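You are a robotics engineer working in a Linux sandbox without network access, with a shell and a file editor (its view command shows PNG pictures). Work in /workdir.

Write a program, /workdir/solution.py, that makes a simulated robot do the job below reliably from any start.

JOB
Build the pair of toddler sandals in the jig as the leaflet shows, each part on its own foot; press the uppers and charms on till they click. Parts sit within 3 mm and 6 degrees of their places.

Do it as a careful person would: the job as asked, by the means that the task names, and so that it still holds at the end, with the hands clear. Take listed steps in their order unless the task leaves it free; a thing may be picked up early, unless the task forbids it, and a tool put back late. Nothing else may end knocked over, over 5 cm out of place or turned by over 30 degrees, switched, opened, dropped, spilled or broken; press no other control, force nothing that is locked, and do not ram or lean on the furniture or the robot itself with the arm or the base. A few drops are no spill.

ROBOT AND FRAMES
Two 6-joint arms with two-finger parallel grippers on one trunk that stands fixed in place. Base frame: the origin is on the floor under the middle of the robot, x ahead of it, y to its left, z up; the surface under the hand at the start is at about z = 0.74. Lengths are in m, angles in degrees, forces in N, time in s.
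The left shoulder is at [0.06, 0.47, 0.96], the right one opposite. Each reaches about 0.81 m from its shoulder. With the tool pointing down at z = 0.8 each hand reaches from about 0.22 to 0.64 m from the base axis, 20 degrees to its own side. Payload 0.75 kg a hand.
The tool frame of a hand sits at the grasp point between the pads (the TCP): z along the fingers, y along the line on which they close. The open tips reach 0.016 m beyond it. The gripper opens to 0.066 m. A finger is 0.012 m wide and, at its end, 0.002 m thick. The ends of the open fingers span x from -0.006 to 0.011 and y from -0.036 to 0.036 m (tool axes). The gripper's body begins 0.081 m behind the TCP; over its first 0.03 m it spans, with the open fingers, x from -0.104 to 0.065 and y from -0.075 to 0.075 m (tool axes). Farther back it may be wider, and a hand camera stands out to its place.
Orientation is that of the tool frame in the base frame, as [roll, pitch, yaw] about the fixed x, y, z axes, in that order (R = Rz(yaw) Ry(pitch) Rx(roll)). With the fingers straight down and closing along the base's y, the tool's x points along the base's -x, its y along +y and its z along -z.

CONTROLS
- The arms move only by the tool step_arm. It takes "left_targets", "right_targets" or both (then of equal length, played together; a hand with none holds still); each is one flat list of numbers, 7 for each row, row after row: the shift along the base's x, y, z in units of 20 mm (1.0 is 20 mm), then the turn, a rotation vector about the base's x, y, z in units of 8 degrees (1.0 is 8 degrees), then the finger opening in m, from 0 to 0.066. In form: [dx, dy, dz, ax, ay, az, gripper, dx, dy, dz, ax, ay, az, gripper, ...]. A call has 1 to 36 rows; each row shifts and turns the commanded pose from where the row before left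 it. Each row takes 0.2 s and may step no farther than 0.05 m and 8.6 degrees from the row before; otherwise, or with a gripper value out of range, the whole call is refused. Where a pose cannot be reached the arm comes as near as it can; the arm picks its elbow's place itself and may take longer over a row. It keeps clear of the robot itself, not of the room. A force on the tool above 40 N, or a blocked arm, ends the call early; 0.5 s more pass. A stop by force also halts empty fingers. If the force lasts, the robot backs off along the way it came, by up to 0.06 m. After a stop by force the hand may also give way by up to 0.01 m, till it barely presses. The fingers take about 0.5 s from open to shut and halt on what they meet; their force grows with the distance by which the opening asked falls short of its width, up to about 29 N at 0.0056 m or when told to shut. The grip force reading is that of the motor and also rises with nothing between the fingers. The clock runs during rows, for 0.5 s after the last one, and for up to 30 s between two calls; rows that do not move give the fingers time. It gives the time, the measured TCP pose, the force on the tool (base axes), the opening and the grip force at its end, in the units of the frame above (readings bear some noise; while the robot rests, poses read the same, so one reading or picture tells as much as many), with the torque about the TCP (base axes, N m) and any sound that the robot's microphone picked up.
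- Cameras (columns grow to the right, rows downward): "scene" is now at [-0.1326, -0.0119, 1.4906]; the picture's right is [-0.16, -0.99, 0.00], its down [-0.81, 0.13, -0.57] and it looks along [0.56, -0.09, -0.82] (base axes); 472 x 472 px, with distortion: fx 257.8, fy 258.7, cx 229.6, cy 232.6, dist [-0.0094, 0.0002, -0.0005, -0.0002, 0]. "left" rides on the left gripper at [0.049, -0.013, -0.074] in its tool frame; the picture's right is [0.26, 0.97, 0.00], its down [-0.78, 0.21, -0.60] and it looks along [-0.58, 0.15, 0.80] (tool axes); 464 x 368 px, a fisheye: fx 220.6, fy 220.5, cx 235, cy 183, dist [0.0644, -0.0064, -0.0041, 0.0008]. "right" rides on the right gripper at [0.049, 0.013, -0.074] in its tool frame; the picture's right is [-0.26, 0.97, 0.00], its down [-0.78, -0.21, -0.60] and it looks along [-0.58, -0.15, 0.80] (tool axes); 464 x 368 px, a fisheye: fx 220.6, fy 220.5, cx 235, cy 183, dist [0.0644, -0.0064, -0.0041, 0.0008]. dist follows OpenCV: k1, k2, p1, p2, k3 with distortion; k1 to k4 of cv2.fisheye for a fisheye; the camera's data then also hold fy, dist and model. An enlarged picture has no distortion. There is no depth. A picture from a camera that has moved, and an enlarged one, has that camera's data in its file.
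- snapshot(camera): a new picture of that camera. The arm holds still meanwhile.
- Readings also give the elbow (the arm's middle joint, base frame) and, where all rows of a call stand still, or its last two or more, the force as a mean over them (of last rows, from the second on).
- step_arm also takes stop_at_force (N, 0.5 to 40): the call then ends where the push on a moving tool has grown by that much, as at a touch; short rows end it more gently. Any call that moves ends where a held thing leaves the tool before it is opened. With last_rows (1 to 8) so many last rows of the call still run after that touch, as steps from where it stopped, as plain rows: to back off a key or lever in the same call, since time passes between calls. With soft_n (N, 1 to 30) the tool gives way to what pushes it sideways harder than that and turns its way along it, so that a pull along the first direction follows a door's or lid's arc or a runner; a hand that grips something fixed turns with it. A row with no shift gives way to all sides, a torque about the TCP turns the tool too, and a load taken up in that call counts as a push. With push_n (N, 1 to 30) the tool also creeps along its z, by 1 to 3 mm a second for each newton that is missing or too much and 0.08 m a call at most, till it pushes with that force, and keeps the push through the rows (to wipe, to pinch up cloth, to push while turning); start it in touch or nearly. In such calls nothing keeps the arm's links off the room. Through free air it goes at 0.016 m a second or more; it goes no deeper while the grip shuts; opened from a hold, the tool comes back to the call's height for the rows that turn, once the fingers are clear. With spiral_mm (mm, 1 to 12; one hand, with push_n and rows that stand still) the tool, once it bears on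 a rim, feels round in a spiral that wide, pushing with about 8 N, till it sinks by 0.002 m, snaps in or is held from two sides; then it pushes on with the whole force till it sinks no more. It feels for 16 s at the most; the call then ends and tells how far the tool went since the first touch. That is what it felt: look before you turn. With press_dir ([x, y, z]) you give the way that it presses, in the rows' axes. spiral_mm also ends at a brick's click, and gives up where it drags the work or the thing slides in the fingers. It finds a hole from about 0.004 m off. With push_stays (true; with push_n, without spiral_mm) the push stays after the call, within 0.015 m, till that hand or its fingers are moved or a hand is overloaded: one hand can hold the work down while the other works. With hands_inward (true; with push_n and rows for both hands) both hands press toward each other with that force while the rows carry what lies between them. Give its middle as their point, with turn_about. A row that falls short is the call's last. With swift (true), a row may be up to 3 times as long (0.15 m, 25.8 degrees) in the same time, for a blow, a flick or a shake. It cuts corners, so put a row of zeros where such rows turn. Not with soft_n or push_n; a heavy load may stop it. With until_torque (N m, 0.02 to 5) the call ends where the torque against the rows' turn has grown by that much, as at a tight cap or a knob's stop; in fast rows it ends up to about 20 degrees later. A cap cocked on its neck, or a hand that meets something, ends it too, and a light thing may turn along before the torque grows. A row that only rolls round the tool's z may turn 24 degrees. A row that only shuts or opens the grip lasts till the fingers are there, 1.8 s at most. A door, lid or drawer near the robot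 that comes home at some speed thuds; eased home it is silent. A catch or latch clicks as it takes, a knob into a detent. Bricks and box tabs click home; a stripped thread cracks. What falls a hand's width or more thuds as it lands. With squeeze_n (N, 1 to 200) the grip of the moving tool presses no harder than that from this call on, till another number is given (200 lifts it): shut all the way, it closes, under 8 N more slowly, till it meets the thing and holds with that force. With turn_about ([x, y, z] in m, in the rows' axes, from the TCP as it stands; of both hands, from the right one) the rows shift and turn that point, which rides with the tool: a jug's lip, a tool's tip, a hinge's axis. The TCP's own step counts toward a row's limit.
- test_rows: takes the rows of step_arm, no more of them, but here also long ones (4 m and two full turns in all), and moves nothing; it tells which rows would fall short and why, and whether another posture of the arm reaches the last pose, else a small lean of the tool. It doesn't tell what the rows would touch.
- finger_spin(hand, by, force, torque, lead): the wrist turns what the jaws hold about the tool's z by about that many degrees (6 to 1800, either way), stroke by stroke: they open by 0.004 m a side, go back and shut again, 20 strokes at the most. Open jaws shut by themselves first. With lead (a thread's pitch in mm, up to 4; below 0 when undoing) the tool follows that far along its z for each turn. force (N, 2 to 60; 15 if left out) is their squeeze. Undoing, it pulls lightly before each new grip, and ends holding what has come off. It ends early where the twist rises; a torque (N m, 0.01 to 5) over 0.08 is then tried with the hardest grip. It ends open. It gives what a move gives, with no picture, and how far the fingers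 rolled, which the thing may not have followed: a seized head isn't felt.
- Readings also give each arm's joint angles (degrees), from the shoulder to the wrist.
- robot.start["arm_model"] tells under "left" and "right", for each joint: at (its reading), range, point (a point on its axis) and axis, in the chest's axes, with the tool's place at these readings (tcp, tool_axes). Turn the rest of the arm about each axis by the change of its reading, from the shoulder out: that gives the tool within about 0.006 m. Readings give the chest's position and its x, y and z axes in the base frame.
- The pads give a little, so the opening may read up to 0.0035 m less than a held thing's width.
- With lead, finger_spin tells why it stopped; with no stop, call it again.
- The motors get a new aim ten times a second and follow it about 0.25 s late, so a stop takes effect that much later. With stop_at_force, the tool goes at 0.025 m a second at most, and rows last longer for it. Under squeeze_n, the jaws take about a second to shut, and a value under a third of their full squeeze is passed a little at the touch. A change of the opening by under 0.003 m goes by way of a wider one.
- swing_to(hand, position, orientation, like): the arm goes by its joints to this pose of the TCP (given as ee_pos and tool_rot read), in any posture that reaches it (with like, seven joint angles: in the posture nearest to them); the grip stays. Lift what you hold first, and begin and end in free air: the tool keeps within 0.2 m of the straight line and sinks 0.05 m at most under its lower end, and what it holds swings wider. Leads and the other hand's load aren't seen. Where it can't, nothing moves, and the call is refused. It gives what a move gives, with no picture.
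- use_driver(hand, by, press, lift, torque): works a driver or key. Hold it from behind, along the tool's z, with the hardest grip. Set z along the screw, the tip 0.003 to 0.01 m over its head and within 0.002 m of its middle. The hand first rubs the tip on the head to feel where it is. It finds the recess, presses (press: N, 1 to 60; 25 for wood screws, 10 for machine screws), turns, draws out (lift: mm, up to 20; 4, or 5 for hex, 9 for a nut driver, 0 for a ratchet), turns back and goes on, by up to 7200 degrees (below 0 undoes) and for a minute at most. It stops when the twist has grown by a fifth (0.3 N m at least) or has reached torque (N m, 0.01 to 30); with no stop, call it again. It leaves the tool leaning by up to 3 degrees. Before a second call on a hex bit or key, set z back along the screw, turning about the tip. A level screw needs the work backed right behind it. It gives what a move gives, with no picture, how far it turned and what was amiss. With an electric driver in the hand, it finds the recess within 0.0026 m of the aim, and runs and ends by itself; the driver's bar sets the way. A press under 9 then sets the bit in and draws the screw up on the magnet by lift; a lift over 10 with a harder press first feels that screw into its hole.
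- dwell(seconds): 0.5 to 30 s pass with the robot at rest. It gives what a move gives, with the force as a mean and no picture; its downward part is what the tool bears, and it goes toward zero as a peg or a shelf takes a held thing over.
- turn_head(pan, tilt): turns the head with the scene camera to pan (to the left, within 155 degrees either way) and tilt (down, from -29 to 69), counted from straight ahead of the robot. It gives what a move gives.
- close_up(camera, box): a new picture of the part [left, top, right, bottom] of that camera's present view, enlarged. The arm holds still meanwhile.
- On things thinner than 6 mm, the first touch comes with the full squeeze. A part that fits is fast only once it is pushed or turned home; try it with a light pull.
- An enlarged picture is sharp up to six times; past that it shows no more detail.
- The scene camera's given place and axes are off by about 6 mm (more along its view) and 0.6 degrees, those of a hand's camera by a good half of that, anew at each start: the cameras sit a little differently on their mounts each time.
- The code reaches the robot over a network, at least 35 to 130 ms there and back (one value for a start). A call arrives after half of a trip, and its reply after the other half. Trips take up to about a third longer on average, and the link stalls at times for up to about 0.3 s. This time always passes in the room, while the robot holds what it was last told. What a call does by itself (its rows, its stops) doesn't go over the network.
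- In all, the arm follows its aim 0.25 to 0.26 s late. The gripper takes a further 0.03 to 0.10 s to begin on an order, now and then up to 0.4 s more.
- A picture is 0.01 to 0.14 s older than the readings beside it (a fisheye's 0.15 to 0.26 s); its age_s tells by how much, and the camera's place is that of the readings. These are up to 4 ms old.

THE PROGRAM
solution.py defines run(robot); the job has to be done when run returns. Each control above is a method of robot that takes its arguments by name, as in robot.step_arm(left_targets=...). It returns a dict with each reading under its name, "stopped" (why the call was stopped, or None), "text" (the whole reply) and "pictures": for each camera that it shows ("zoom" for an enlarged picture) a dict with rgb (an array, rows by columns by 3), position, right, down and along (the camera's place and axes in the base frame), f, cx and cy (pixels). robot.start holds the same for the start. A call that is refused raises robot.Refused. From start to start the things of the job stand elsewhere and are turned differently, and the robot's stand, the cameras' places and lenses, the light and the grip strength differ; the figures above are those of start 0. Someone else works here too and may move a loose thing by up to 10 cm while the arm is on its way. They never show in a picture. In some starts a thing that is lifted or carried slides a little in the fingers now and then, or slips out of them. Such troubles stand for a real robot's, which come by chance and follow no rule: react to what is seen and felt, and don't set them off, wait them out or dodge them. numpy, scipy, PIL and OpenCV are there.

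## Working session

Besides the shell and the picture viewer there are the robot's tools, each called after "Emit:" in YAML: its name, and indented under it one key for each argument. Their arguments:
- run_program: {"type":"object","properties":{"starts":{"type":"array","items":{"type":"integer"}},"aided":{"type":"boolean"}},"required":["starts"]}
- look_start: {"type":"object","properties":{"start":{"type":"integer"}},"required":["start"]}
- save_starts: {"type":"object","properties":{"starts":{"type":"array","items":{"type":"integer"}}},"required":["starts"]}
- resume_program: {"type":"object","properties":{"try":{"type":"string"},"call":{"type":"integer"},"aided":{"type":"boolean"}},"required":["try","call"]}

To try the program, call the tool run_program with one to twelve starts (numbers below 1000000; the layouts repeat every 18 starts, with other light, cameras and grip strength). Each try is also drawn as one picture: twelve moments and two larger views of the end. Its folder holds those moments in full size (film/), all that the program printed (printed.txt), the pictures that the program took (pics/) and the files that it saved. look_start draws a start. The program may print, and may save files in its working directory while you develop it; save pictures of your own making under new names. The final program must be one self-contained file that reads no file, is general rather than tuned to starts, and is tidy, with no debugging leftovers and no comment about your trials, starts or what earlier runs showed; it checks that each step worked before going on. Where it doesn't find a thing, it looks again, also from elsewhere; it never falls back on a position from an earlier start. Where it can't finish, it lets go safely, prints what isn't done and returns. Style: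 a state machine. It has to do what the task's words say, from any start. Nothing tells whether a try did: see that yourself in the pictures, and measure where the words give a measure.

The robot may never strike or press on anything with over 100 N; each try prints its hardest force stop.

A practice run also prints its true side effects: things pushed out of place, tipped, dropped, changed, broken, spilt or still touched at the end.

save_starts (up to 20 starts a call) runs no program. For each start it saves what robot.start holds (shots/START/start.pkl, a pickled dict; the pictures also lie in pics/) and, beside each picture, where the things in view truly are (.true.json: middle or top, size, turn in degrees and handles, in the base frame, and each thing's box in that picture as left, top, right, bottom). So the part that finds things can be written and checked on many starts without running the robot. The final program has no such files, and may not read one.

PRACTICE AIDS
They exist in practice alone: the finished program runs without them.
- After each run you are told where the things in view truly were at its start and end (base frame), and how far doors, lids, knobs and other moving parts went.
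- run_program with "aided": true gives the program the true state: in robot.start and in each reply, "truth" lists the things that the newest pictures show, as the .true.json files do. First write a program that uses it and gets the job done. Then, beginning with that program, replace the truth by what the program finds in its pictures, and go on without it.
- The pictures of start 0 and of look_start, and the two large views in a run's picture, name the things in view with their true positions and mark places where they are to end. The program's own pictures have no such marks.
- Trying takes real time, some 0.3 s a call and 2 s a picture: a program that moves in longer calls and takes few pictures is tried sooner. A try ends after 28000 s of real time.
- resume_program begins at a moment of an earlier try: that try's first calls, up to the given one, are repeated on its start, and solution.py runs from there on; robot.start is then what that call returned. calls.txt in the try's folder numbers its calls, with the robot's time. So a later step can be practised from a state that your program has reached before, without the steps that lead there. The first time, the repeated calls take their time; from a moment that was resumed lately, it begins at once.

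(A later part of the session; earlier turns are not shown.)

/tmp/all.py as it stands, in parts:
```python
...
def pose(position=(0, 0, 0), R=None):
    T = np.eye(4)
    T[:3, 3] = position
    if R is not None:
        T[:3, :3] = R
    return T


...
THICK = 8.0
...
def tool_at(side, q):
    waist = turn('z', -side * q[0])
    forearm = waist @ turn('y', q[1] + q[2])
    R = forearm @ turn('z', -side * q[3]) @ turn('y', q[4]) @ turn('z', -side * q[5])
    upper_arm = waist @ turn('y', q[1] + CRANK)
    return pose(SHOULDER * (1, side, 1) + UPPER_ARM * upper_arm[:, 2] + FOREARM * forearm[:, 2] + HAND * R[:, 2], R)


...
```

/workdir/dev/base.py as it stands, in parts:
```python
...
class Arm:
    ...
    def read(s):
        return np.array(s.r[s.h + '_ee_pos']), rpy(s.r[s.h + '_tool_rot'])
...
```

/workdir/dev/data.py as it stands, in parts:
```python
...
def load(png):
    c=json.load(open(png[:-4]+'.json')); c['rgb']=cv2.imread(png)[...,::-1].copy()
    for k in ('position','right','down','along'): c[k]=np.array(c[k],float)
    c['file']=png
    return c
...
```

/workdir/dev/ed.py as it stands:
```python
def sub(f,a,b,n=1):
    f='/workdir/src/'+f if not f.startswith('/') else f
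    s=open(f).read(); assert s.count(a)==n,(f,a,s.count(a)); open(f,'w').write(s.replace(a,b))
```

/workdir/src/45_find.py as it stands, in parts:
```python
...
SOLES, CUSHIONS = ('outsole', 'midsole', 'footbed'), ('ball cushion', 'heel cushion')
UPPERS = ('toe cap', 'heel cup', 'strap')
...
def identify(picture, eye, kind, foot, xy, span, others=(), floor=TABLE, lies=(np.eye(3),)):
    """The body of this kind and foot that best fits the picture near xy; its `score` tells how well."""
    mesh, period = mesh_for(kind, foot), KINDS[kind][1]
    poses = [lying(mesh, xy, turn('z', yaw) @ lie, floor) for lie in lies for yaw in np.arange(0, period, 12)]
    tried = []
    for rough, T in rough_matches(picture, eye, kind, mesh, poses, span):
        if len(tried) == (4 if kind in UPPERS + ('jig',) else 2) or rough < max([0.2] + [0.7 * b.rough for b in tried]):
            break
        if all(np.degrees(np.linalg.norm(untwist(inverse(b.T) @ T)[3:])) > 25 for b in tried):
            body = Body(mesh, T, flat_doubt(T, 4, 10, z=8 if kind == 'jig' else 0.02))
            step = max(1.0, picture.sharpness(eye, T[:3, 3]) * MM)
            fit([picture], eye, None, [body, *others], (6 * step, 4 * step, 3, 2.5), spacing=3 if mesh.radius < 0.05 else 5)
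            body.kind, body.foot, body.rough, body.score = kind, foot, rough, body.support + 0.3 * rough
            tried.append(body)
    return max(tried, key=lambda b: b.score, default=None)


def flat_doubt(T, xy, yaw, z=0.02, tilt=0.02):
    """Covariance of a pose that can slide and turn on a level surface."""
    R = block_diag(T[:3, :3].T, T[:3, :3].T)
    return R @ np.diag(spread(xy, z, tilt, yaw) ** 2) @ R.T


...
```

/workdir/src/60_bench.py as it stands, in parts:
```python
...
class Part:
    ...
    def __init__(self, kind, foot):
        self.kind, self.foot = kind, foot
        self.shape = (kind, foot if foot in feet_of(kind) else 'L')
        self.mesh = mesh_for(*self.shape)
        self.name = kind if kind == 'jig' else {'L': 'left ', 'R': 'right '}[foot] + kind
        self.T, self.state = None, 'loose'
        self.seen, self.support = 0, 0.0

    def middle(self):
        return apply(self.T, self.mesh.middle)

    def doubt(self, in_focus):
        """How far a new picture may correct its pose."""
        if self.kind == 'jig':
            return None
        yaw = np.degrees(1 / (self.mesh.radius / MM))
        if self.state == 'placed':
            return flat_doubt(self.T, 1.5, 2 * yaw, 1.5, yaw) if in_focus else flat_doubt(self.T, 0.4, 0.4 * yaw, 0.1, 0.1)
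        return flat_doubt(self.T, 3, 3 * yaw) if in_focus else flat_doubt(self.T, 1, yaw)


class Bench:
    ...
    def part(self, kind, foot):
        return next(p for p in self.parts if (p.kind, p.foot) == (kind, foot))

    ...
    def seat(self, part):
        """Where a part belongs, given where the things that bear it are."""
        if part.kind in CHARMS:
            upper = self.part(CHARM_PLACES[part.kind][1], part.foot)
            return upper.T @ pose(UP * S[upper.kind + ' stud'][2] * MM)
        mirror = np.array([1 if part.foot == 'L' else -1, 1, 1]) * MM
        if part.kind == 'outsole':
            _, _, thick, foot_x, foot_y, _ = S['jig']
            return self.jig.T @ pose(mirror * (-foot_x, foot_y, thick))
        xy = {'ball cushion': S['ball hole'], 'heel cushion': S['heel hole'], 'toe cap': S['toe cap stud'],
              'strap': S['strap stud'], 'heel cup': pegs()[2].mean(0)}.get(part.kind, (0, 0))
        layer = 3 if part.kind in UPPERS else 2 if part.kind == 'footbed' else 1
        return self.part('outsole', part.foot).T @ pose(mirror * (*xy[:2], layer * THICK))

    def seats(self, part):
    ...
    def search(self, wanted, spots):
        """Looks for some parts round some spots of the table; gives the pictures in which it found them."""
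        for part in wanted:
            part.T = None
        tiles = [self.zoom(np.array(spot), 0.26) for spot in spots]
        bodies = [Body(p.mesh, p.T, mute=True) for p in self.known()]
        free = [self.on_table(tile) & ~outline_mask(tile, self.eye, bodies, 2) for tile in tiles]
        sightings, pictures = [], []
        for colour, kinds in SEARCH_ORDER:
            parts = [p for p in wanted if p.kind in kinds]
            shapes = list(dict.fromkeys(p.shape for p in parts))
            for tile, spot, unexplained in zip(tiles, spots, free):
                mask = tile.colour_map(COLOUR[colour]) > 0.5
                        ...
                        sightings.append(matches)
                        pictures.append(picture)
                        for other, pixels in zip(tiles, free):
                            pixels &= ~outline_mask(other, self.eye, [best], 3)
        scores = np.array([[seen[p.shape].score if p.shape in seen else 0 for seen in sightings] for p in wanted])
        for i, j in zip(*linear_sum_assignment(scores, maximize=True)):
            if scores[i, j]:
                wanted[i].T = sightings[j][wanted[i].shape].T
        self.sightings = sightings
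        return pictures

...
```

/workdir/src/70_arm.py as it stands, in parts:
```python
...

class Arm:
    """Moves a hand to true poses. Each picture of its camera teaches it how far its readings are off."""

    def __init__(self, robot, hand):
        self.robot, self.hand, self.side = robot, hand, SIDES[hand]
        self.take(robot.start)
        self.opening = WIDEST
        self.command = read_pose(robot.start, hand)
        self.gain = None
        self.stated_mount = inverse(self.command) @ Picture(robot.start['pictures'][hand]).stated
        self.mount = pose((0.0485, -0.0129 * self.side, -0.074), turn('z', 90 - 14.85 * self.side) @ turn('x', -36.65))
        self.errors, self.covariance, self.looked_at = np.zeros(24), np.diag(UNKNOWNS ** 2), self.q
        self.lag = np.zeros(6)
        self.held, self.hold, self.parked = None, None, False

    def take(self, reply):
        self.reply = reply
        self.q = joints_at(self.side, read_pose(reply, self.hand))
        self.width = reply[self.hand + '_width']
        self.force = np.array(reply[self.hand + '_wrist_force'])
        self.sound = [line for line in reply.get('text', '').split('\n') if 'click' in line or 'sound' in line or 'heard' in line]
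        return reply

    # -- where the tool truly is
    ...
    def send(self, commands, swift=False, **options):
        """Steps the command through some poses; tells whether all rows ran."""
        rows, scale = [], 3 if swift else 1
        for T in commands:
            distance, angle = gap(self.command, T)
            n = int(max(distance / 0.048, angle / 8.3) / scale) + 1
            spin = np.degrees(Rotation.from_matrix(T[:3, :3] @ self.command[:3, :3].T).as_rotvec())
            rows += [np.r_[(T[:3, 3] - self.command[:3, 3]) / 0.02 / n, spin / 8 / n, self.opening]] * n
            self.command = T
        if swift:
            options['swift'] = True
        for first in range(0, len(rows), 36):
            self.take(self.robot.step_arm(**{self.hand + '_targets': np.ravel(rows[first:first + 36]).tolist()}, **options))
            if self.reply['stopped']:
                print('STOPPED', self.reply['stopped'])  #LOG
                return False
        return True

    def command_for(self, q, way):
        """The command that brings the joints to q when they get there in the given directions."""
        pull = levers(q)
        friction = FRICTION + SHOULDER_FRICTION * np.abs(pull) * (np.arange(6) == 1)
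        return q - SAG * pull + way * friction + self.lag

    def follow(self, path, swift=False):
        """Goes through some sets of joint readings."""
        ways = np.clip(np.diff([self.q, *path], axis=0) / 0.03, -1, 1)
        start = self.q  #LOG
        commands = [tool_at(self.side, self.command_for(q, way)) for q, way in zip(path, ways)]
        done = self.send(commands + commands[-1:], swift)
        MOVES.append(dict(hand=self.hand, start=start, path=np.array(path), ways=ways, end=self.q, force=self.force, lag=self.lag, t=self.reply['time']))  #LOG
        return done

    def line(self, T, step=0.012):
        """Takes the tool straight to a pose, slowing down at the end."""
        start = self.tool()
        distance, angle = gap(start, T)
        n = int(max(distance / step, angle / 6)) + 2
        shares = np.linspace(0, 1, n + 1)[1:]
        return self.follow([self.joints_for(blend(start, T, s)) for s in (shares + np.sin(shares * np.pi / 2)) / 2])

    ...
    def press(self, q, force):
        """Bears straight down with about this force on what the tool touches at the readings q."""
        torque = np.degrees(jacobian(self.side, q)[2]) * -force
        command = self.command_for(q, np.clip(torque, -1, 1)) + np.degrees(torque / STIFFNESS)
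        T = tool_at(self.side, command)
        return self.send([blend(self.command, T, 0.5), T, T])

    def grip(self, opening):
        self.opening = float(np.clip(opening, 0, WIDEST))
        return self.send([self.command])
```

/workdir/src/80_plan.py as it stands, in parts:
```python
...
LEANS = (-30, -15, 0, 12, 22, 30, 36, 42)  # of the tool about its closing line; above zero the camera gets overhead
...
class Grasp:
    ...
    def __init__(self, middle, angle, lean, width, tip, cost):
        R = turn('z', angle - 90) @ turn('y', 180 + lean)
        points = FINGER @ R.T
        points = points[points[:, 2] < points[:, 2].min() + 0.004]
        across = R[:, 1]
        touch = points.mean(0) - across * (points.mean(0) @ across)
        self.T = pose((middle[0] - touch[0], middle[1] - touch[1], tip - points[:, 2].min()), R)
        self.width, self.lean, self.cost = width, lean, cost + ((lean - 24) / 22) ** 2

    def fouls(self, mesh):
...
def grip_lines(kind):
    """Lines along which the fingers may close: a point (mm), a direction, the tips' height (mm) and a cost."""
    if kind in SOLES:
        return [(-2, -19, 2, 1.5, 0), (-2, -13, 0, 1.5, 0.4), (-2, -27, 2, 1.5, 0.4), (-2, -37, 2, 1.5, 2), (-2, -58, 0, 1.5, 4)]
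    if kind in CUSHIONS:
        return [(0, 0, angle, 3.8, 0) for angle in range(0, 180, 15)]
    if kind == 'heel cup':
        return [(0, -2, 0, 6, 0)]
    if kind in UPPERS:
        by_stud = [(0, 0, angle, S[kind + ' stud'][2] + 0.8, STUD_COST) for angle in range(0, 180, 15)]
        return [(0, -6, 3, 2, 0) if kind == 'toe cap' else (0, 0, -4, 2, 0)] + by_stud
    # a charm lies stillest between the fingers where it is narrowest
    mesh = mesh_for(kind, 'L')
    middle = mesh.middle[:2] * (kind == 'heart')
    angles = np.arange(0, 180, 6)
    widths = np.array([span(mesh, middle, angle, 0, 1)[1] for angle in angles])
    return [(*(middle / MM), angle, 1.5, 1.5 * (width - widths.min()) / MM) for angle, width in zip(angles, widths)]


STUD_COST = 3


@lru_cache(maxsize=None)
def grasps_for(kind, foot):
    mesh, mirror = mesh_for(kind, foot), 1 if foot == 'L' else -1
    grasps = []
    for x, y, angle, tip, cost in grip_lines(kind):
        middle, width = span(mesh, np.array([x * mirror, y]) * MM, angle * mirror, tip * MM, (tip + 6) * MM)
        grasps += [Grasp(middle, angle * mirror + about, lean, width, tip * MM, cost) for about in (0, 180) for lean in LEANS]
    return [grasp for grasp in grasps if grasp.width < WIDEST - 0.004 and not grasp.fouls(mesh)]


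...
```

```bash
cd /workdir; cat dev/harness.py dev/mk.py dev/vl.py dev/t_look.py dev/t_plan.py dev/lib.py dev/ed.py; ls runs | tail -20
```

```text
import pickle, glob, os, sys, traceback
np.set_printoptions(precision=2,suppress=True,linewidth=220)
MOVES=[]
cv2.setNumThreads(1)
TNAME={'instep strap':'strap'}
def _kind(name):
    if name.endswith('cushion'): return name,None
    if name.endswith('charm'): return name.split()[0],None
    if name.split()[0] not in ('left','right'): return name,None
    k=name.split(' ',1)[1]; return TNAME.get(k,k),name[0].upper()
class Spy:
    def __init__(s,robot): s._r=robot; s.calls=0; s.start=robot.start; s.Refused=robot.Refused; s.time=robot.start['time']; s.truth=None; s.keys=set(robot.start); s.trail=[]
    def __getattr__(s,name):
        f=getattr(s._r,name)
        def g(**k):
            s.calls+=1; r=f(**k); s.time=r.get('time',s.time)
            if r.get('truth') is not None and r.get('pictures'): s.truth=r['truth']
            new={k for k in set(r)-s.keys if 'times' not in k and 'joints allow' not in k and 'mean' not in k and k!='taken'}
            if new: print('NEW KEYS',{n:str(r[n])[:100] for n in new}); s.keys|=new
            for l in r.get('text','').split('\n'):
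                if any(w in l for w in ('click','sound','heard','thud','slip','left the')): print(f'   [{s.calls}] TEXT',l[:200])
            if r.get('stopped'): print(f'   [{s.calls}] STOP',r['stopped'])
            return r
        return g
class DevJob(Job):
    nlook=0
    def log(s,*a): print(f'[{s.spy.calls} {s.spy.time:.0f}s {time.time()-s.t0:.0f}r]',*a,flush=True)
    def off(s,D):
        d=untwist(D); return np.r_[d[:3]/MM,np.degrees(d[3:])]
    def true_of(s,p,T):
        tr=s.spy.truth
        if not tr: return None
        if isinstance(tr,dict): tr=tr.get('things',tr)
        c=[t for t in tr if _kind(t['name'])[0]==p.kind and _kind(t['name'])[1] in (None,p.foot)]
        if not c: return None
        m=apply(T,p.mesh.middle); return min(c,key=lambda t:np.linalg.norm(np.array(t['centre'])-m))
    def vs_truth(s,p,T):
        t=s.true_of(p,T)
        if t is None: return ''
        m=apply(T,p.mesh.middle)
        return f"true-est {(np.array(t['centre'])-m)/MM} yaw {wrap(t['yaw']-yaw_of(T),KINDS[p.kind][1]):.1f} tilt {t['tilt']}"
    def log_look(s,arm,pictures,expected,eye,parts,bodies,carried,focus,blur):
        msg=f"look#{s.nlook} {arm.hand} blur {blur:.1f} d {s.off(inverse(expected[0])@eye)} "+' '.join(f"{p.foot}{p.kind[:4]}:{b.support:.2f}/{b.seen}" for p,b in zip(parts,bodies) if b.seen>10)
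        if focus in parts:
            b=bodies[parts.index(focus)]; msg+=f"\n      focus moved {s.off(inverse(focus.T)@b.T)} {s.vs_truth(focus,b.T)}"
        if arm.held:
            b=carried[1]; msg+=f"\n      held {b.support:.2f}/{b.seen} moved {s.off(inverse(arm.hold)@b.T)} {s.vs_truth(arm.held,eye@b.T)}"
        s.log(msg)
        D=dict(pics=[{k:v for k,v in p.__dict__.items() if k not in('rgb','_maps')} for p in pictures],expected=expected,eye=eye,q=arm.q,hand=arm.hand,width=arm.width,truth=s.spy.truth,
               parts=[(p.kind,p.foot,p.shape,p.state,p.T,b.T,b.doubt) for p,b in zip(parts,bodies)],focus=focus and (focus.kind,focus.foot),
               held=arm.held and (arm.held.shape,arm.hold,carried[1].T,carried[1].doubt),calls=s.spy.calls)
        os.makedirs('looks',exist_ok=True); pickle.dump(D,open(f'looks/{s.nlook:03d}.pkl','wb')); s.nlook+=1
    PLAIN=(np.ndarray,int,float,str,bool,type(None),np.floating,np.integer,np.bool_)
    def dump(s):
        pl=lambda o:{k:v for k,v in o.__dict__.items() if isinstance(v,s.PLAIN)}
        b=s.bench
        D=dict(time=s.spy.time,calls=s.spy.calls,job={k:v for k,v in pl(s).items() if k!='t0'},bench=pl(b),view={k:v for k,v in b.view.__dict__.items() if k!='_maps'},parts=[pl(p) for p in [b.jig]+b.parts],arms=[pl(a) for a in s.arms],
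               pos=[a.reply[a.hand+'_ee_pos'] for a in s.arms],arm=s.arm and s.arm.hand)
        os.makedirs('states',exist_ok=True); pickle.dump(D,open(f'states/{s.spy.calls:04d}.pkl','wb')); pickle.dump(MOVES,open('moves.pkl','wb'))
    def restore(s,start):
        best=None
        for f in sorted(glob.glob('/workdir/runs/*/states/*.pkl'),key=os.path.getmtime)[::-1][:400]:
            D=pickle.load(open(f,'rb'))
            e=abs(D['time']-start['time'])/1000+min(np.linalg.norm(np.subtract(p,start[h+'_ee_pos'])) for p,h in zip(D['pos'],SIDES) if h==(D['arm'] or 'left'))
            if best is None or e<best[0]-1e-9: best=(e,f,D)
        e,f,D=best; print('RESTORE',f,e); b=s.bench
        s.__dict__.update(D['job']); b.__dict__.update(D['bench']); b.view=Picture.__new__(Picture); b.view.__dict__.update(D['view'],_maps={})
        for p,d in zip([b.jig]+b.parts,D['parts']): p.__dict__.update(d)
        for a,d in zip(s.arms,D['arms']): a.__dict__.update(d); a.take(start)
        s.spy.calls=D['calls']; s.arm=next((a for a in s.arms if a.hand==D['arm']),None)
    def choose(s):
        s.dump()
        if STOP_AFTER and s.bench.part(*STOP_AFTER).state=='placed': return s.finish
        return Job.choose(s)
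STOP_AFTER=None
def run(robot):
    spy=Spy(robot); job=DevJob(spy); job.spy=spy; job.t0=time.time()
    try:
        if robot.start['time']>0.5:
            job.restore(robot.start); job.prepare=job.choose
        job.run()
    except Exception: traceback.print_exc(file=sys.stdout)
    pickle.dump(MOVES,open('moves.pkl','wb'))
import sys,glob,json,numpy as np
# usage: mk.py upto extra files or =code lines...
upto=int(sys.argv[1])
txt=''.join(open(f).read() for f in sorted(glob.glob('/workdir/src/[0-9]*.py')) if int(f.split('/')[-1][:2])<=upto)
P=json.load(open('/workdir/src/params.json'))
txt=txt.replace('#PARAMS','S = {k: np.array(v, float) for k, v in '+repr(P)+'.items()}')
for f in sys.argv[2:]: txt+='\n\n'+(f[1:]+'\n' if f[0]=='=' else open(f).read())
open('/workdir/solution.py','w').write(txt)
compile(txt,'solution.py','exec')
# view looks: vl.py run idx...
exec(open('/workdir/dev/lib.py').read())
def load_look(run,k):
    D=pickle.load(open(f'/workdir/runs/{run}/looks/{k:03d}.pkl','rb')); pics=[]
    for d in D['pics']:
        p=Picture.__new__(Picture); p.__dict__.update(d,_maps={}); p.rgb=(p.raw*(p.gain/255)).astype(np.float32); pics.append(p)
    D['pictures']=pics
    D['bodies']=[Body(mesh_for(*shape),T1,doubt) for kind,foot,shape,state,T0,T1,doubt in D['parts']]
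    D['carried']=[Body(fingers_mesh(D['width']),np.eye(4),carried=True,mute=True)]
    if D['held']: D['carried'].append(Body(mesh_for(*D['held'][0]),D['held'][2],D['held'][3],carried=True))
    return D
if __name__=='__main__':
    ims=[];lab=[]
    for k in map(int,sys.argv[2:]):
        D=load_look(sys.argv[1],k)
        for p in D['pictures']: ims.append(overlay(p,D['eye'],D['bodies']+D['carried'],2)); lab.append(k)
    n=len(ims); sheet(ims,'/tmp/a.png',1 if n==1 else 2 if n<=4 else 3,928 if n<=2 else 760 if n<=4 else 560,lab)
exec(open('/workdir/dev/vl.py').read().split("if __name__")[0])
exec(open('/workdir/dev/harness.py').read().split('class Spy')[0])
def true_for(D,kind,foot,m):
    tr=D['truth']; tr=tr.get('things',tr) if isinstance(tr,dict) else tr
    c=[t for t in tr if _kind(t['name'])[0]==kind and _kind(t['name'])[1] in (None,foot)]
    return min(c,key=lambda t:np.linalg.norm(np.array(t['centre'])-m)) if c else None
def refit(D,reaches=(7,4,2.5)):
    eye,cov=fit(D['pictures'],D['eye'],D['expected'][2],D['bodies']+D['carried'],reaches); return eye
if __name__=='__main__':
  for run in sys.argv[1:]:
    for f in sorted(glob.glob(f'/workdir/runs/{run}/looks/*.pkl')):
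        k=int(f[-7:-4]); D=load_look(run,k); B=None
        if D['held']: B=D['carried'][1]; kind,foot=D['held'][0]; T0=D['eye']@B.T
        elif D['focus']:
            i=[p[:2] for p in D['parts']].index(D['focus']); B=D['bodies'][i]; kind,foot=D['focus']; T0=B.T
            if D['parts'][i][3]!='placed' and kind not in CUSHIONS: continue
        else: continue
        if kind in CUSHIONS and not D['held']: B.doubt=flat_doubt(B.T,3,30)
        t0=time.time(); eye=refit(D); T=eye@B.T if D['held'] else B.T
        t=true_for(D,kind,foot,apply(T,B.mesh.middle))
        if t is None: continue
        e=lambda T:(np.r_[(np.array(t['centre'])-apply(T,B.mesh.middle))/MM,wrap(t['yaw']-yaw_of(T),KINDS[kind][1])])
        print(run,k,D['hand'][0],kind,'held' if D['held'] else '    ',e(T0),'->',e(T),round(B.support,2),'eye',(eye-D['eye'])[:3,3]/MM,round(time.time()-t0,1))
exec(open('/workdir/dev/lib.py').read())
class A:
    def __init__(s,h): s.hand,s.side=h,SIDES[h]
def bench_of(st):
    L=pickle.load(open(f'/workdir/dev/lay/{st}.pkl','rb')); b=Bench(None); b.table,b.leaflet=L['table'],L['leaflet']
    for p in [b.jig]+b.parts: p.T=L['parts'][p.kind,p.foot]
    return b
def why(b,arms,p):
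    ter=Terrain(b,without=p); out=[]
    for name,Ts in (('src',[p.T]),('dst',b.seats(p))):
        n=[0,0,0]
        for a in arms:
            for g in grasps_for(*p.shape):
                for T in Ts:
                    if not np.isfinite(strain(a.side,T@g.T)): continue
                    n[0]+=1
                    if ter.body_room(a.side,T@g.T)>0.006:
                        n[1]+=1; n[2]+=bool(np.isfinite(clearance_cost(ter,a.side,T@g.T,g.width,2*(name=='dst'))[0]))
        out.append(f'{name}{n}')
    return f"{p.name} {np.round(p.T[:2,3],2)} {yaw_of(p.T):.0f} "+' '.join(out)
if __name__=='__main__':
  arms=[A('left'),A('right')]
  for st in map(int,sys.argv[2:]):
    b=bench_of(st); out=[]; t0=time.time(); print('start',st,'jig',b.jig.T[:2,3],round(yaw_of(b.jig.T)))
    for p in b.parts:
        if p.T is None: p.T=b.seat(p); continue
        leg=Route(b,arms,p,b.seats(p)).first_leg()
        if leg is None: print('  NONE',st,why(b,arms,p))
        if sys.argv[1]=='v': print('  ',p.name,None if leg is None else (round(leg.total,1),leg.route))
        out.append(f"{p.foot}{''.join(w[0] for w in p.kind.split()) if ' ' in p.kind else p.kind[:4]}:"+('NONE' if leg is None else ''.join(r[0][0] for r in leg.route[::2])+f'{max(r[2] for r in leg.route):.0f}'+'*'*any(r[4]<6 for r in leg.route)))
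        p.T=b.seat(p); p.state='placed'
    print('  ',' '.join(out),round(time.time()-t0))
import glob, json, pickle, sys, time
def _src(upto):
    txt=''.join(open(f).read() for f in sorted(glob.glob('/workdir/src/[0-9]*.py')) if int(f.split('/')[-1][:2])<=upto)
    return txt.replace('#PARAMS',"S = {k: np.array(v, float) for k, v in json.load(open('/workdir/src/params.json')).items()}")
exec(compile(_src(99),'/tmp/all.py','exec')); open('/tmp/all.py','w').write(_src(99))
exec(open('/workdir/dev/data.py').read())
np.set_printoptions(precision=2,suppress=True,linewidth=200)
def overlay(pic,eye,bodies,scale=2,spacing=3,crop=None,found=True):
    im=cv2.resize(pic.raw,None,fx=scale,fy=scale,interpolation=cv2.INTER_CUBIC)
    e=Edges(pic,eye,bodies,spacing)
    if len(e.owner):
        e.locate(eye,bodies); e.search(2.5); m=e.misses()
        for p,w,d in zip(e.pixel,e.weight,m):
            c=(0,255,0) if (w>0.15 and abs(d)<1.2) else (255,0,255)
            cv2.circle(im,tuple(int(round(v*8)) for v in (p+0.5)*scale-0.5),6,c,-1,cv2.LINE_AA,3)
        if crop:
            sel=e.pixel if crop is True else e.pixel[e.owner==crop-1]
            c=(sel.min(0)+sel.max(0))/2; h=np.ptp(sel,axis=0).max()/2+10
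            a=np.maximum((c-h)*scale,0).astype(int); b=((c+h)*scale).astype(int); im=im[a[1]:b[1],a[0]:b[0]]
    return im
def sheet(ims,out,cols=3,size=500,labels=None):
    rows=(len(ims)+cols-1)//cols; hh=min(size,max(int(size*im.shape[0]/im.shape[1]) for im in ims)); W=np.zeros((rows*hh,cols*size,3),np.uint8)
    for k,im in enumerate(ims):
        s=min(size/im.shape[1],hh/im.shape[0]); im=cv2.resize(im,None,fx=s,fy=s,interpolation=cv2.INTER_AREA if s<1 else cv2.INTER_CUBIC)[:hh,:size].copy()
        if labels: cv2.putText(im,str(labels[k]),(3,14),0,0.45,(255,0,0),1,cv2.LINE_AA)
        W[(k//cols)*hh:(k//cols)*hh+im.shape[0],(k%cols)*size:(k%cols)*size+im.shape[1]]=im
    cv2.imwrite(out,W[...,::-1])
TNAME={'outsole':'outsole','midsole':'midsole','footbed':'footbed','toe cap':'toe cap','instep strap':'strap','heel cup':'heel cup'}
_M={}
def mesh_of(kind,foot='L',fresh=False):
    if fresh or (kind,foot) not in _M: _M[kind,foot]=build(kind,foot)
    return _M[kind,foot]
def kind_of(name):
    if name.endswith('cushion'): return name,'L'
    if name.endswith('charm'): return name.split()[0],'L'
    return TNAME[name.split(' ',1)[1]],name[0].upper()
def true_pose(t):
    k=kind_of(t['name']); m=mesh_of(*k)
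    T=flat(t['centre'][0],t['centre'][1],0.74,t['yaw'])
    return k,T@pose((-m.middle[0],-m.middle[1],0))
def build(kind,foot): return jig_mesh() if kind=='jig' else fingers_mesh(foot) if kind=='fingers' else part_mesh(kind,foot)
def rpy(r): return Rotation.from_euler('xyz',r,degrees=True).as_matrix()
def sub(f,a,b,n=1):
    f='/workdir/src/'+f if not f.startswith('/') else f
    s=open(f).read(); assert s.count(a)==n,(f,a,s.count(a)); open(f,'w').write(s.replace(a,b))
008_start10
008_start11
008_start12
008_start13
008_start14
008_start15
008_start16
008_start17
008_start9
009_start0
010_start0
011_start0
012_start0
012_start1
012_start2
012_start3
013_start0
013_start2
013_start3
013_start9
```

View /workdir/start0/pics/000_scene.png

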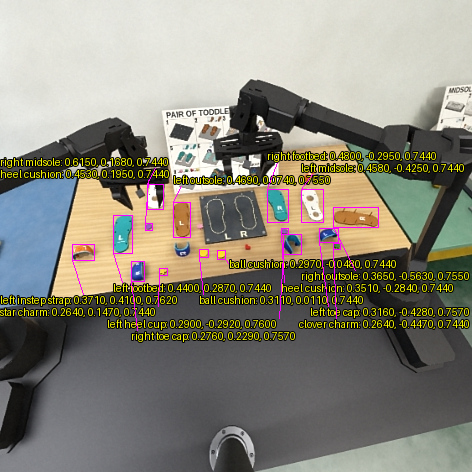

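```bash
cd /workdir; ls runs/013_start0 runs/013_start0/states; cat runs/013_start0/printed.txt | cut -c1-230 | head -120
```

```text
runs/013_start0:
calls.txt
film
film.png
looks
moves.pkl
pics
printed.txt
solution.py
states

runs/013_start0/states:
0054.pkl
0072.pkl
0095.pkl
0114.pkl
0131.pkl
0148.pkl
0171.pkl
calibrate left 0.066 0.9755244755244755 [ 2.26 -0.33  1.41  0.16  0.09 -0.08]
calibrate left 0.0116 0.8351648351648352 [ 2.44 -0.27  1.25  0.18 -0.01 -0.08]
calibrate right 0.066 0.9642857142857143 [ 3.97 -0.2   5.79 -0.24  0.25  0.23]
calibrate right 0.0121 0.8953488372093024 [ 3.34 -0.04  5.67 -0.13  0.61  0.14]
[45 14s 84r] travel left 13 room 0.129 0 0
[47 35s 91r] look#0 left blur 26.9 d [ 6.18 -4.58  3.44  0.72 -0.59  0.85] Ljig:0.73/496 Louts:0.97/104 Rheel:0.48/46 Rflow:0.00/19
[47 35s 92r] travel left 20 room 0.065 0 0
[49 41s 98r] look#1 left blur 4.4 d [ 1.51 -1.94 -0.08 -0.18 -0.02  0.26] Ljig:0.92/331 Louts:0.96/113 Rmids:0.97/67 Lball:0.64/22 Rball:0.67/15 Lfoot:1.00/11 Rheel:0.47/17 Rflow:0.09/23
[49 41s 98r] travel left 14 room 0.079 0 0
[50 46s 102r] travel right 11 room 0.135 0 0
[52 49s 107r] look#2 right blur 25.9 d [ 6.09  4.47 -0.8   0.05  1.73 -1.75] Ljig:0.93/494 Louts:0.99/94 Rfoot:0.90/101 Rhear:0.92/12
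[52 49s 107r] travel right 20 room 0.078 0 0
[54 56s 114r] look#3 right blur 4.5 d [ 0.51  0.89  0.5   0.42 -0.42  0.01] Ljig:0.92/508 Lball:0.62/21 Rfoot:0.82/40 Lheel:0.83/65
[54 56s 115r] CHOOSE left outsole [('left', 22, 0.2, [0.48, 0.07], 49), ('left', 22, 0.2, [0.46, 0.09], 49), ('right', 36, 0.8, [0.46, 0.09], 48), ('right', 36, 1.3, [0.47, -0.06], 48)]
[54 56s 115r] travel right 13 room 0.097 0 0
[55 61s 119r] travel left 13 room 0.071 0 0
[57 65s 126r] look#4 left blur 3.9 d [ 1.19 -0.43  0.93  0.08 -0.24 -0.01] Ljig:0.71/342 Louts:0.90/151 Rmids:1.00/11 Lball:0.06/18 Rball:0.36/22 Lheel:0.12/25 Lfoot:0.09/35 Rheel:0.38/84 Lstar:0.42/12 Rflow:0.00/12
      focus moved [ 0.08 -1.   -0.   -0.    0.   -0.16] true-est [-9.01  3.37 -0.41] yaw -0.3 tilt 0
[59 68s 130r] look#5 left blur 1.8 d [ 1.2  -0.23 -0.9   0.23 -0.22 -0.05] Ljig:0.58/250 Louts:0.98/186 Lball:0.43/14 Rball:0.35/26 Lheel:0.12/32 Rheel:0.33/100 Lstar:0.33/21
      focus moved [-0.54  0.45 -0.    0.    0.    0.1 ] true-est [-9.44  2.82 -0.41] yaw -0.4 tilt 0
      settle [1.04]
      settle [1.51 1.44 1.14]
[63 74s 134r] at grasp [-1.15  0.31  0.06 -0.09 -0.14  0.16] [ 0.3 -3.1  2.2]
[64 75s 137r] gripped 0.05 0.048817574863130736 29.0
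[65 77s 139r] travel left 4 room 0.056 0 0
[67 79s 144r] look#6 left blur 2.9 d [-0.96  0.78  0.81 -0.08 -0.19 -0.22] Ljig:0.71/200 Lball:0.40/20 Rball:0.30/23 Lheel:0.19/27 Lfoot:0.19/16 Rheel:0.56/32 Rflow:0.07/14
      held 0.93/191 moved [-0.14 -1.3  -0.8   0.13 -0.09  0.26] true-est [-8.8   3.57  1.7 ] yaw -0.1 tilt 0
[69 83s 148r] lowered [-0.93  1.58 -1.01] [-0.8  0.6  1.6] None
[72 86s 153r] look#7 left blur 1.6 d [ 0.05 -0.24 -0.62  0.14  0.19  0.07] Ljig:0.81/220 Louts:0.89/157 Lball:0.35/20 Rball:0.38/24 Lheel:0.22/27 Lfoot:0.05/21 Rheel:0.46/76 Rflow:0.11/18
      focus moved [-1.11  0.73 -0.   -0.   -0.   -0.11] true-est [-9.08  3.67 -0.41] yaw -0.9 tilt 0
[72 86s 153r] INSPECT left outsole [-1.11  0.73 -0.   -0.   -0.   -0.11] 0.89
[72 86s 154r] CHOOSE left outsole [('right', 30, 1.0, [0.46, 0.09], 48), ('right', 30, 0.7, [0.47, -0.06], 48)]
[72 86s 154r] travel left 13 room 0.052 0 0
[73 90s 157r] travel right 13 room 0.081 0.04 0.02
[75 94s 163r] look#8 right blur 5.7 d [ 0.17 -2.03 -0.35  0.26  0.04 -0.05] Ljig:0.90/118 Louts:0.98/153 Lball:0.32/22 Rball:0.48/27 Lheel:0.77/22 Lfoot:0.81/116 Rheel:0.54/95
      focus moved [ 0.53  1.05 -0.   -0.    0.   -0.21] true-est [-10.25   3.61  -0.41] yaw -0.7 tilt 0
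[77 97s 168r] look#9 right blur 1.6 d [ 0.41 -0.51  0.37  0.1  -0.21  0.04] Ljig:0.81/90 Louts:0.88/190 Rball:0.22/18 Lheel:0.50/28 Lfoot:0.87/53 Rheel:0.27/104
      focus moved [-0.17  0.66 -0.    0.   -0.   -0.09] true-est [-10.74   3.13  -0.41] yaw -0.6 tilt 0
      settle [1.18]
      settle [1.4  0.64]
[80 102s 172r] at grasp [-0.01 -0.54  0.24  0.13  0.26 -0.09] [ 4.2  8.  -1.8]
[81 103s 175r] gripped 0.0482 0.04786335296389633 28.8
[82 105s 177r] travel right 6 room 0.046 0 0
[84 107s 183r] look#10 right blur 3.3 d [-0.14 -1.02 -0.05 -0.17  0.07 -0.13] Ljig:0.94/271 Lball:0.60/25 Rball:0.54/24
      held 0.92/194 moved [-1.35 -0.97 -0.96  0.02  0.1   1.35] true-est [-10.23   4.03   0.11] yaw 0.2 tilt 1
[86 110s 189r] look#11 right blur 1.7 d [-0.14  0.29 -0.04  0.16 -0.01  0.03] Ljig:0.92/296 Lball:0.54/24 Rball:0.57/28
      held 0.93/195 moved [-0.05 -0.09 -0.07  0.08  0.1  -0.04] true-est [-10.48   3.53   0.62] yaw -0.4 tilt 0
      settle [2.48 0.89 1.68 0.93 1.27]
[92 118s 200r] lowered [-0.69 -0.29  0.54] [-2.2 -3.9  1.8] None
[95 122s 207r] look#12 right blur 1.3 d [-0.03 -0.28 -0.12 -0.11  0.07  0.02] Ljig:0.87/429 Louts:0.94/156 Lball:0.60/25 Rball:0.71/24 Rflow:0.64/11
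      focus moved [-0.52  0.79 -0.35  0.09  0.11  0.03] true-est [-10.35   4.14   0.16] yaw -0.2 tilt 0
[95 122s 207r] INSPECT left outsole [-0.52  0.79 -0.35  0.09  0.11  0.03] 0.94
[95 122s 207r] CHOOSE right outsole [('right', 22, 0.2, [0.38, -0.57], 49), ('right', 22, 0.2, [0.47, -0.17], 49)]
[95 122s 207r] travel right 13 room 0.032 0 0.02
[97 127s 214r] look#13 right blur 5.7 d [ 0.52  0.54 -1.77 -0.07 -0.41 -0.04] Routs:0.83/172 Ltoe :0.97/62 Lclov:0.68/19
      focus moved [-0.86  0.31 -0.   -0.   -0.   -0.29] true-est [-11.02   5.37  -0.41] yaw -0.1 tilt 0
[99 130s 218r] look#14 right blur 3.2 d [-0.66  1.24  0.04  0.29 -0.12  0.1 ] Routs:0.81/216 Ltoe :0.88/24 Lclov:0.40/15
      focus moved [ 0.99 -0.76 -0.   -0.   -0.   -0.08] true-est [-11.71   6.4   -0.41] yaw -0.1 tilt 0
      settle [1.08]
      settle [0.61]
[101 133s 221r] at grasp [-0.28  0.39 -0.1  -0.22 -0.24  0.15] [-2.   0.9  2.6]
[102 135s 222r] gripped 0.0503 0.04883354469746157 29.1
[103 137s 225r] travel right 12 room 0.044 0 0.05
[105 141s 235r] look#15 right blur 2.9 d [-0.47  0.57  0.33  0.01  0.06  0.02] Ljig:0.81/159 Louts:0.97/63 Lball:0.59/17 Rfoot:0.83/121 Rhear:0.84/19
      held 0.96/222 moved [ 0.89 -1.39 -0.33 -0.35 -0.49  0.46] true-est [-10.26   4.63  -0.07] yaw -0.4 tilt 1
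[107 144s 241r] look#16 right blur 1.7 d [-0.02 -0.04  0.06  0.04 -0.04  0.04] Ljig:0.78/221 Louts:0.88/74 Lball:0.58/12 Rfoot:0.67/90 Rhear:0.81/21
      held 0.97/223 moved [ 0.02  0.02  0.08 -0.11 -0.15 -0.03] true-est [-10.5    3.95   0.35] yaw -0.0 tilt 1
      settle [0.76 1.78 0.49]
[111 150s 248r] lowered [ 0.42 -0.16  4.74] [-6.2 -4.2 10.1] None
[114 154s 254r] look#17 right blur 1.5 d [-0.02  0.22 -0.26 -0.01  0.06 -0.01] Ljig:0.86/325 Louts:0.96/55 Routs:0.94/170 Lball:0.60/20 Rfoot:0.84/125 Rhear:0.89/19
      focus moved [-0.18 -0.03 -0.34  0.17 -0.06  0.72] true-est [-9.86  4.2   0.16] yaw 0.1 tilt 0
[114 154s 254r] INSPECT right outsole [-0.18 -0.03 -0.34  0.17 -0.06  0.72] 0.94
[114 154s 254r] CHOOSE left midsole [('right', 0, 0.8, [0.47, -0.43], 49), ('right', 0, 1.0, [0.47, -0.06], 49)]
[114 154s 254r] travel right 9 room 0.033 0 0
[116 158s 260r] look#18 right blur 3.9 d [ 0.31 -0.1   0.84 -0.11  0.17  0.03] Ljig:0.00/15 Lmids:0.99/251 Rfoot:0.77/115 Rstra:0.71/100
      focus moved [-0.25 -0.35  0.    0.   -0.   -0.17] true-est [-11.97   4.76  -0.03] yaw 0.2 tilt 0
[118 161s 264r] look#19 right blur 2.3 d [ 0.19 -0.    0.1   0.01  0.05  0.08] Lmids:1.00/323 Rfoot:0.61/69 Rstra:0.79/110
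      focus moved [-0.08 -0.2  -0.   -0.   -0.   -0.1 ] true-est [-11.77   4.66  -0.03] yaw 0.3 tilt 0
      settle [1.15]
      settle [0.78]
[120 164s 266r] at grasp [ 0.4   0.25  1.21  0.05 -0.01  0.07] [-3.7 -1.5  2.6]
[121 165s 268r] gripped 0.0492 0.04881551554515029 29.7
[122 166s 270r] travel right 9 room 0.047 0.04 0.02
[124 169s 277r] look#20 right blur 3.5 d [-0.3   0.81 -0.14  0.21  0.03 -0.12] Ljig:0.88/191 Routs:0.96/78 Rfoot:0.78/69 Rflow:0.86/28
      held 0.83/329 moved [-0.62 -0.09  0.57 -0.07 -0.31 -0.24] true-est [-9.72  3.18 -0.73] yaw -0.3 tilt 0
[126 172s 283r] look#21 right blur 1.5 d [ 0.23 -0.02  0.31  0.04  0.06  0.02] Ljig:0.79/175 Routs:0.98/89 Rfoot:0.80/41 Rflow:0.71/31
      held 0.85/327 moved [-0.04 -0.    0.03 -0.07  0.06  0.05] true-est [-9.74  2.92 -0.47] yaw -0.2 tilt 1
      settle [0.32]
[128 176s 287r] lowered [-0.4  -0.63  2.  ] [-1.1 -1.2  3.1] None
[131 179s 293r] look#22 right blur 1.2 d [-0.06  0.12 -0.16  0.03 -0.07 -0.01] Ljig:0.85/282 Louts:0.95/40 Routs:0.92/85 Lmids:0.99/227 Rfoot:0.80/65 Rflow:0.81/26
      focus moved [ 0.48 -0.37  1.61 -0.01 -0.29 -0.08] true-est [-10.02   3.42  -1.08] yaw -0.0 tilt 0
[131 179s 293r] INSPECT left midsole [ 0.48 -0.37  1.61 -0.01 -0.29 -0.08] 0.99
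[131 179s 294r] CHOOSE right midsole [('left', 36, 0.5, [0.62, 0.17], 49), ('left', 36, 1.1, [0.27, -0.16], 49), ('right', 12, 0.3, [0.27, -0.16], 49), ('right', 12, 0.3, [0.47, -0.17], 49)]
[131 179s 294r] travel right 12 room 0.077 0.09 0.04
[132 185s 299r] travel left 10 room 0.079 0 0
[134 188s 304r] look#23 left blur 4.3 d [-0.28  1.08  1.1  -0.3  -0.18 -0.22] Ljig:0.00/12 Rmids:1.00/251 Lheel:0.08/12 Lfoot:0.45/22
      focus moved [-0.43 -0.93  0.   -0.    0.    0.26] true-est [-8.46  3.33 -0.06] yaw -0.5 tilt 0
[136 191s 309r] look#24 left blur 3.0 d [ 0.54  0.85  0.    0.06 -0.08 -0.03] Rmids:0.99/351
      focus moved [-0.48 -0.05 -0.   -0.    0.    0.08] true-est [-8.48  3.81 -0.06] yaw -0.6 tilt 0
      settle [1.65 0.37]
      settle [0.98]
[139 195s 312r] at grasp [ 0.31 -0.73 -1.01  0.14  0.08  0.19] [-3.8  3.   3.3]
[140 196s 314r] gripped 0.0486 0.04882853113137531 28.6
[141 198s 316r] travel left 18 room 0.059 0.15 0.1
[143 202s 327r] look#25 left blur 4.8 d [ 0.79 -1.11  0.63 -0.36 -0.47  0.21] Ljig:0.77/62 Routs:0.65/26 Lball:0.86/14 Rball:0.25/12 Rheel:0.29/21 Rfoot:0.39/36 Lheel:0.78/74
      held 0.92/372 moved [ 0.96  1.38 -0.38 -0.12  0.49  0.48] true-est [-8.88  4.88 -0.89] yaw -0.1 tilt 0
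[145 207s 332r] lowered [-1.61 -0.37  1.02] [-2.   6.4  2.5] None
[148 210s 338r] look#26 left blur 1.9 d [-0.65 -0.01  0.52  0.31  0.08  0.17] Ljig:0.88/64 Routs:0.80/15 Rmids:0.98/250 Lball:0.69/26 Rheel:0.17/23 Rfoot:0.55/44 Lheel:0.89/91 Rhear:0.90/21
      focus moved [ 1.55 -2.64  0.    0.    0.    0.16] true-est [-9.55  4.64 -0.06] yaw -0.2 tilt 0
[148 210s 338r] INSPECT right midsole [ 1.55 -2.64  0.    0.    0.    0.16] 0.98
[148 210s 338r] CHOOSE right midsole [('right', 12, 0.3, [0.27, -0.17], 49), ('right', 12, 0.3, [0.47, -0.17], 49)]
[148 210s 338r] travel left 15 room 0.069 0 0
[149 216s 342r] travel right 13 room 0.067 0 0
[151 219s 348r] look#27 right blur 3.2 d [ 0.29  0.1   0.16 -0.04 -0.05 -0.09] Ljig:0.84/148 Routs:0.86/35 Rmids:1.00/264 Lball:0.67/21 Rball:0.63/19 Rheel:0.64/25 Rfoot:0.86/36 Lheel:0.92/48 Rhear:0.95/20
      focus moved [ 0.02 -0.14  0.   -0.   -0.    0.11] true-est [-9.57  4.78 -0.06] yaw -0.3 tilt 0
[153 222s 353r] look#28 right blur 1.5 d [ 0.15 -0.2   0.05 -0.14 -0.02 -0.08] Ljig:0.83/103 Rmids:1.00/366 Lball:0.56/25 Rball:0.63/19 Rheel:0.18/11 Lheel:0.58/19 Rhear:0.96/23
      focus moved [-0.05 -0.03 -0.   -0.   -0.    0.01] true-est [-9.52  4.81 -0.06] yaw -0.3 tilt 0
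      settle [0.69]
      settle [1.66 0.57]
[156 227s 356r] at grasp [-0.56  0.05  0.1  -0.03  0.14  0.11] [-0.2  0.9 -2.5]
```

```bash
cd /workdir; cp -r src /workdir/dev/src_bak1; cat > /tmp/e.py <<'EOF'
exec(open('/workdir/dev/ed.py').read())
# arm: mishaps
sub('70_arm.py','''class Arm:
''','''class Mishap(Exception):
    """A move ended early: the hand met something or lost its load."""


class Arm:
''')
sub('70_arm.py','''        """Steps the command through some poses; tells whether all rows ran."""''','''        """Steps the command through some poses."""''')
sub('70_arm.py','''                print('STOPPED', self.reply['stopped'])  #LOG
                return False
        return True
''','''                self.command = tool_at(self.side, self.command_for(self.q, 0))
                raise Mishap(self.reply['stopped'])
''')
sub('70_arm.py','''        done = self.send(commands + commands[-1:], swift)
''','''        self.send(commands + commands[-1:], swift)
''')
sub('70_arm.py','''  #LOG
        return done
''','''  #LOG
''')
sub('70_arm.py','return self.follow([','self.follow([')
sub('70_arm.py','return self.send([blend','self.send([blend')
sub('70_arm.py','return self.send([self.command])','self.send([self.command])')
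sub('70_arm.py','''        self.sound = [line for line in reply.get('text', '').split('\\n') if 'click' in line or 'sound' in line or 'heard' in line]
''','''        self.clicks += 'click' in reply.get('text', '')
''')
sub('70_arm.py','''        self.take(robot.start)
''','''        self.clicks = 0
        self.take(robot.start)
''')
# bench
sub('60_bench.py','''        self.seen, self.support = 0, 0.0

    def middle''','''        self.seen, self.support = 0, 0.0
        self.examined, self.tries = False, 0

    def middle''')
sub('60_bench.py','flat_doubt(self.T, 0.4, 0.4 * yaw, 0.1, 0.1)','flat_doubt(self.T, 0.4, 0.4 * yaw)')
sub('60_bench.py','''        layer = 3 if part.kind in UPPERS else 2 if part.kind == 'footbed' else 1
        return self.part('outsole', part.foot).T @ pose(mirror * (*xy[:2], layer * THICK))
''','''        sole = 'footbed' if part.kind in UPPERS else 'outsole' if part.kind == 'midsole' else 'midsole'
        return self.part(sole, part.foot).T @ pose(mirror * (*xy[:2], 0 if part.kind in CUSHIONS else THICK))
''')
sub('60_bench.py','''            part.T = None
''','''            part.T, part.examined = None, False
''')
sub('60_bench.py','''        self.sightings = sightings
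''','''        self.sightings = sightings  #LOG
''')
sub('45_find.py','flat_doubt(T, 4, 10, z=8','flat_doubt(T, 4, 30 if kind in CUSHIONS else 10, z=8')
# plan
sub('80_plan.py','''        return [(-2, -19, 2, 1.5, 0), (-2, -13, 0, 1.5, 0.4), (-2, -27, 2, 1.5, 0.4), (-2, -37, 2, 1.5, 2), (-2, -58, 0, 1.5, 4)]
''','''        square = [(-2, -19, 2, 1.5, 0), (-2, -13, 0, 1.5, 0.4), (-2, -27, 2, 1.5, 0.4), (-2, -37, 2, 1.5, 2), (-2, -58, 0, 1.5, 4)]
        return square + [(-1, y, 2 + skew, 1.5, ASKEW + abs(skew) / 2) for y in (-22, -55) for skew in (-35, -25, -13, 13, 25, 35)]
''')
sub('80_plan.py','STUD_COST = 3\n','STUD_COST = 3\nASKEW = 30  # the cost of a grasp that turns a sole as the fingers shut; only one at the end of the reach needs it\n')
sub('80_plan.py','''        self.width, self.lean, self.cost = width, lean, cost + ((lean - 24) / 22) ** 2
''','''        self.width, self.lean, self.cost = width, lean, cost + ((lean - 24) / 22) ** 2
''')
sub('80_plan.py','''for about in (0, 180) for lean in LEANS]
''','''for about in (0, 180) for lean in leans]
''')
sub('80_plan.py','''    grasps = []
''','''    grasps, leans = [], (22, 28, 34) if kind in CUSHIONS else LEANS
''')
EOF
python3 /tmp/e.py; python3 dev/t_plan.py v 6 | grep -i "footbed\|NONE"; python3 dev/t_plan.py q 1 10 11
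```

```text
  NONE 6 left footbed [0.74 0.35] 146 src[0, 0, 0] dst[43, 42, 42]
   left footbed None
   right footbed (np.float32(0.5), [('right', 22, 0.2, [0.56, -0.21], 49), ('right', 22, 0.3, [0.56, -0.07], 49)])
   Louts:l2 Routs:rr1 Lmids:rrl3 Rmids:lr4 Lbc:l2 Rbc:r2 Lhc:r1 Rhc:r0 Lfoot:NONE Rfoot:r0 Ltc:rl2* Rtc:lr1 Lhc:rl0 Rhc:lr0 Lstra:l2* Rstra:r3* Lclov:rl2 Lstar:l0 Rflow:lr1 Rhear:rr0 16
start 1 jig [ 0.51 -0.  ] -90
   Louts:l0 Routs:r1 Lmids:rl3 Rmids:lr3 Lbc:l2 Rbc:lr1 Lhc:l0 Rhc:r0 Lfoot:l19 Rfoot:r0 Ltc:r4* Rtc:lr1 Lhc:rl0 Rhc:lr0 Lstra:l2 Rstra:r0 Lclov:r5 Lstar:l0 Rflow:lr1 Rhear:r3 11
start 10 jig [ 0.5  -0.16] -90
   Louts:r3 Routs:rr22 Lmids:r0 Rmids:lr0 Lbc:r0 Rbc:r0 Lhc:l2 Rhc:r0 Lfoot:lr0 Rfoot:r0 Ltc:r1 Rtc:lr1 Lhc:r1 Rhc:r0 Lstra:l4* Rstra:r1 Lclov:r0 Lstar:l3 Rflow:lr0 Rhear:lr2 10
start 11 jig [ 0.56 -0.01] -90
   Louts:l1 Routs:r1 Lmids:rl1 Rmids:lr1 Lbc:ll2 Rbc:r2 Lhc:l0 Rhc:r0 Lfoot:l19 Rfoot:r0 Ltc:rl2* Rtc:lr1 Lhc:rl0 Rhc:lr0 Lstra:l0 Rstra:r0 Lclov:rl2 Lstar:l0 Rflow:r1 Rhear:r1 11
```

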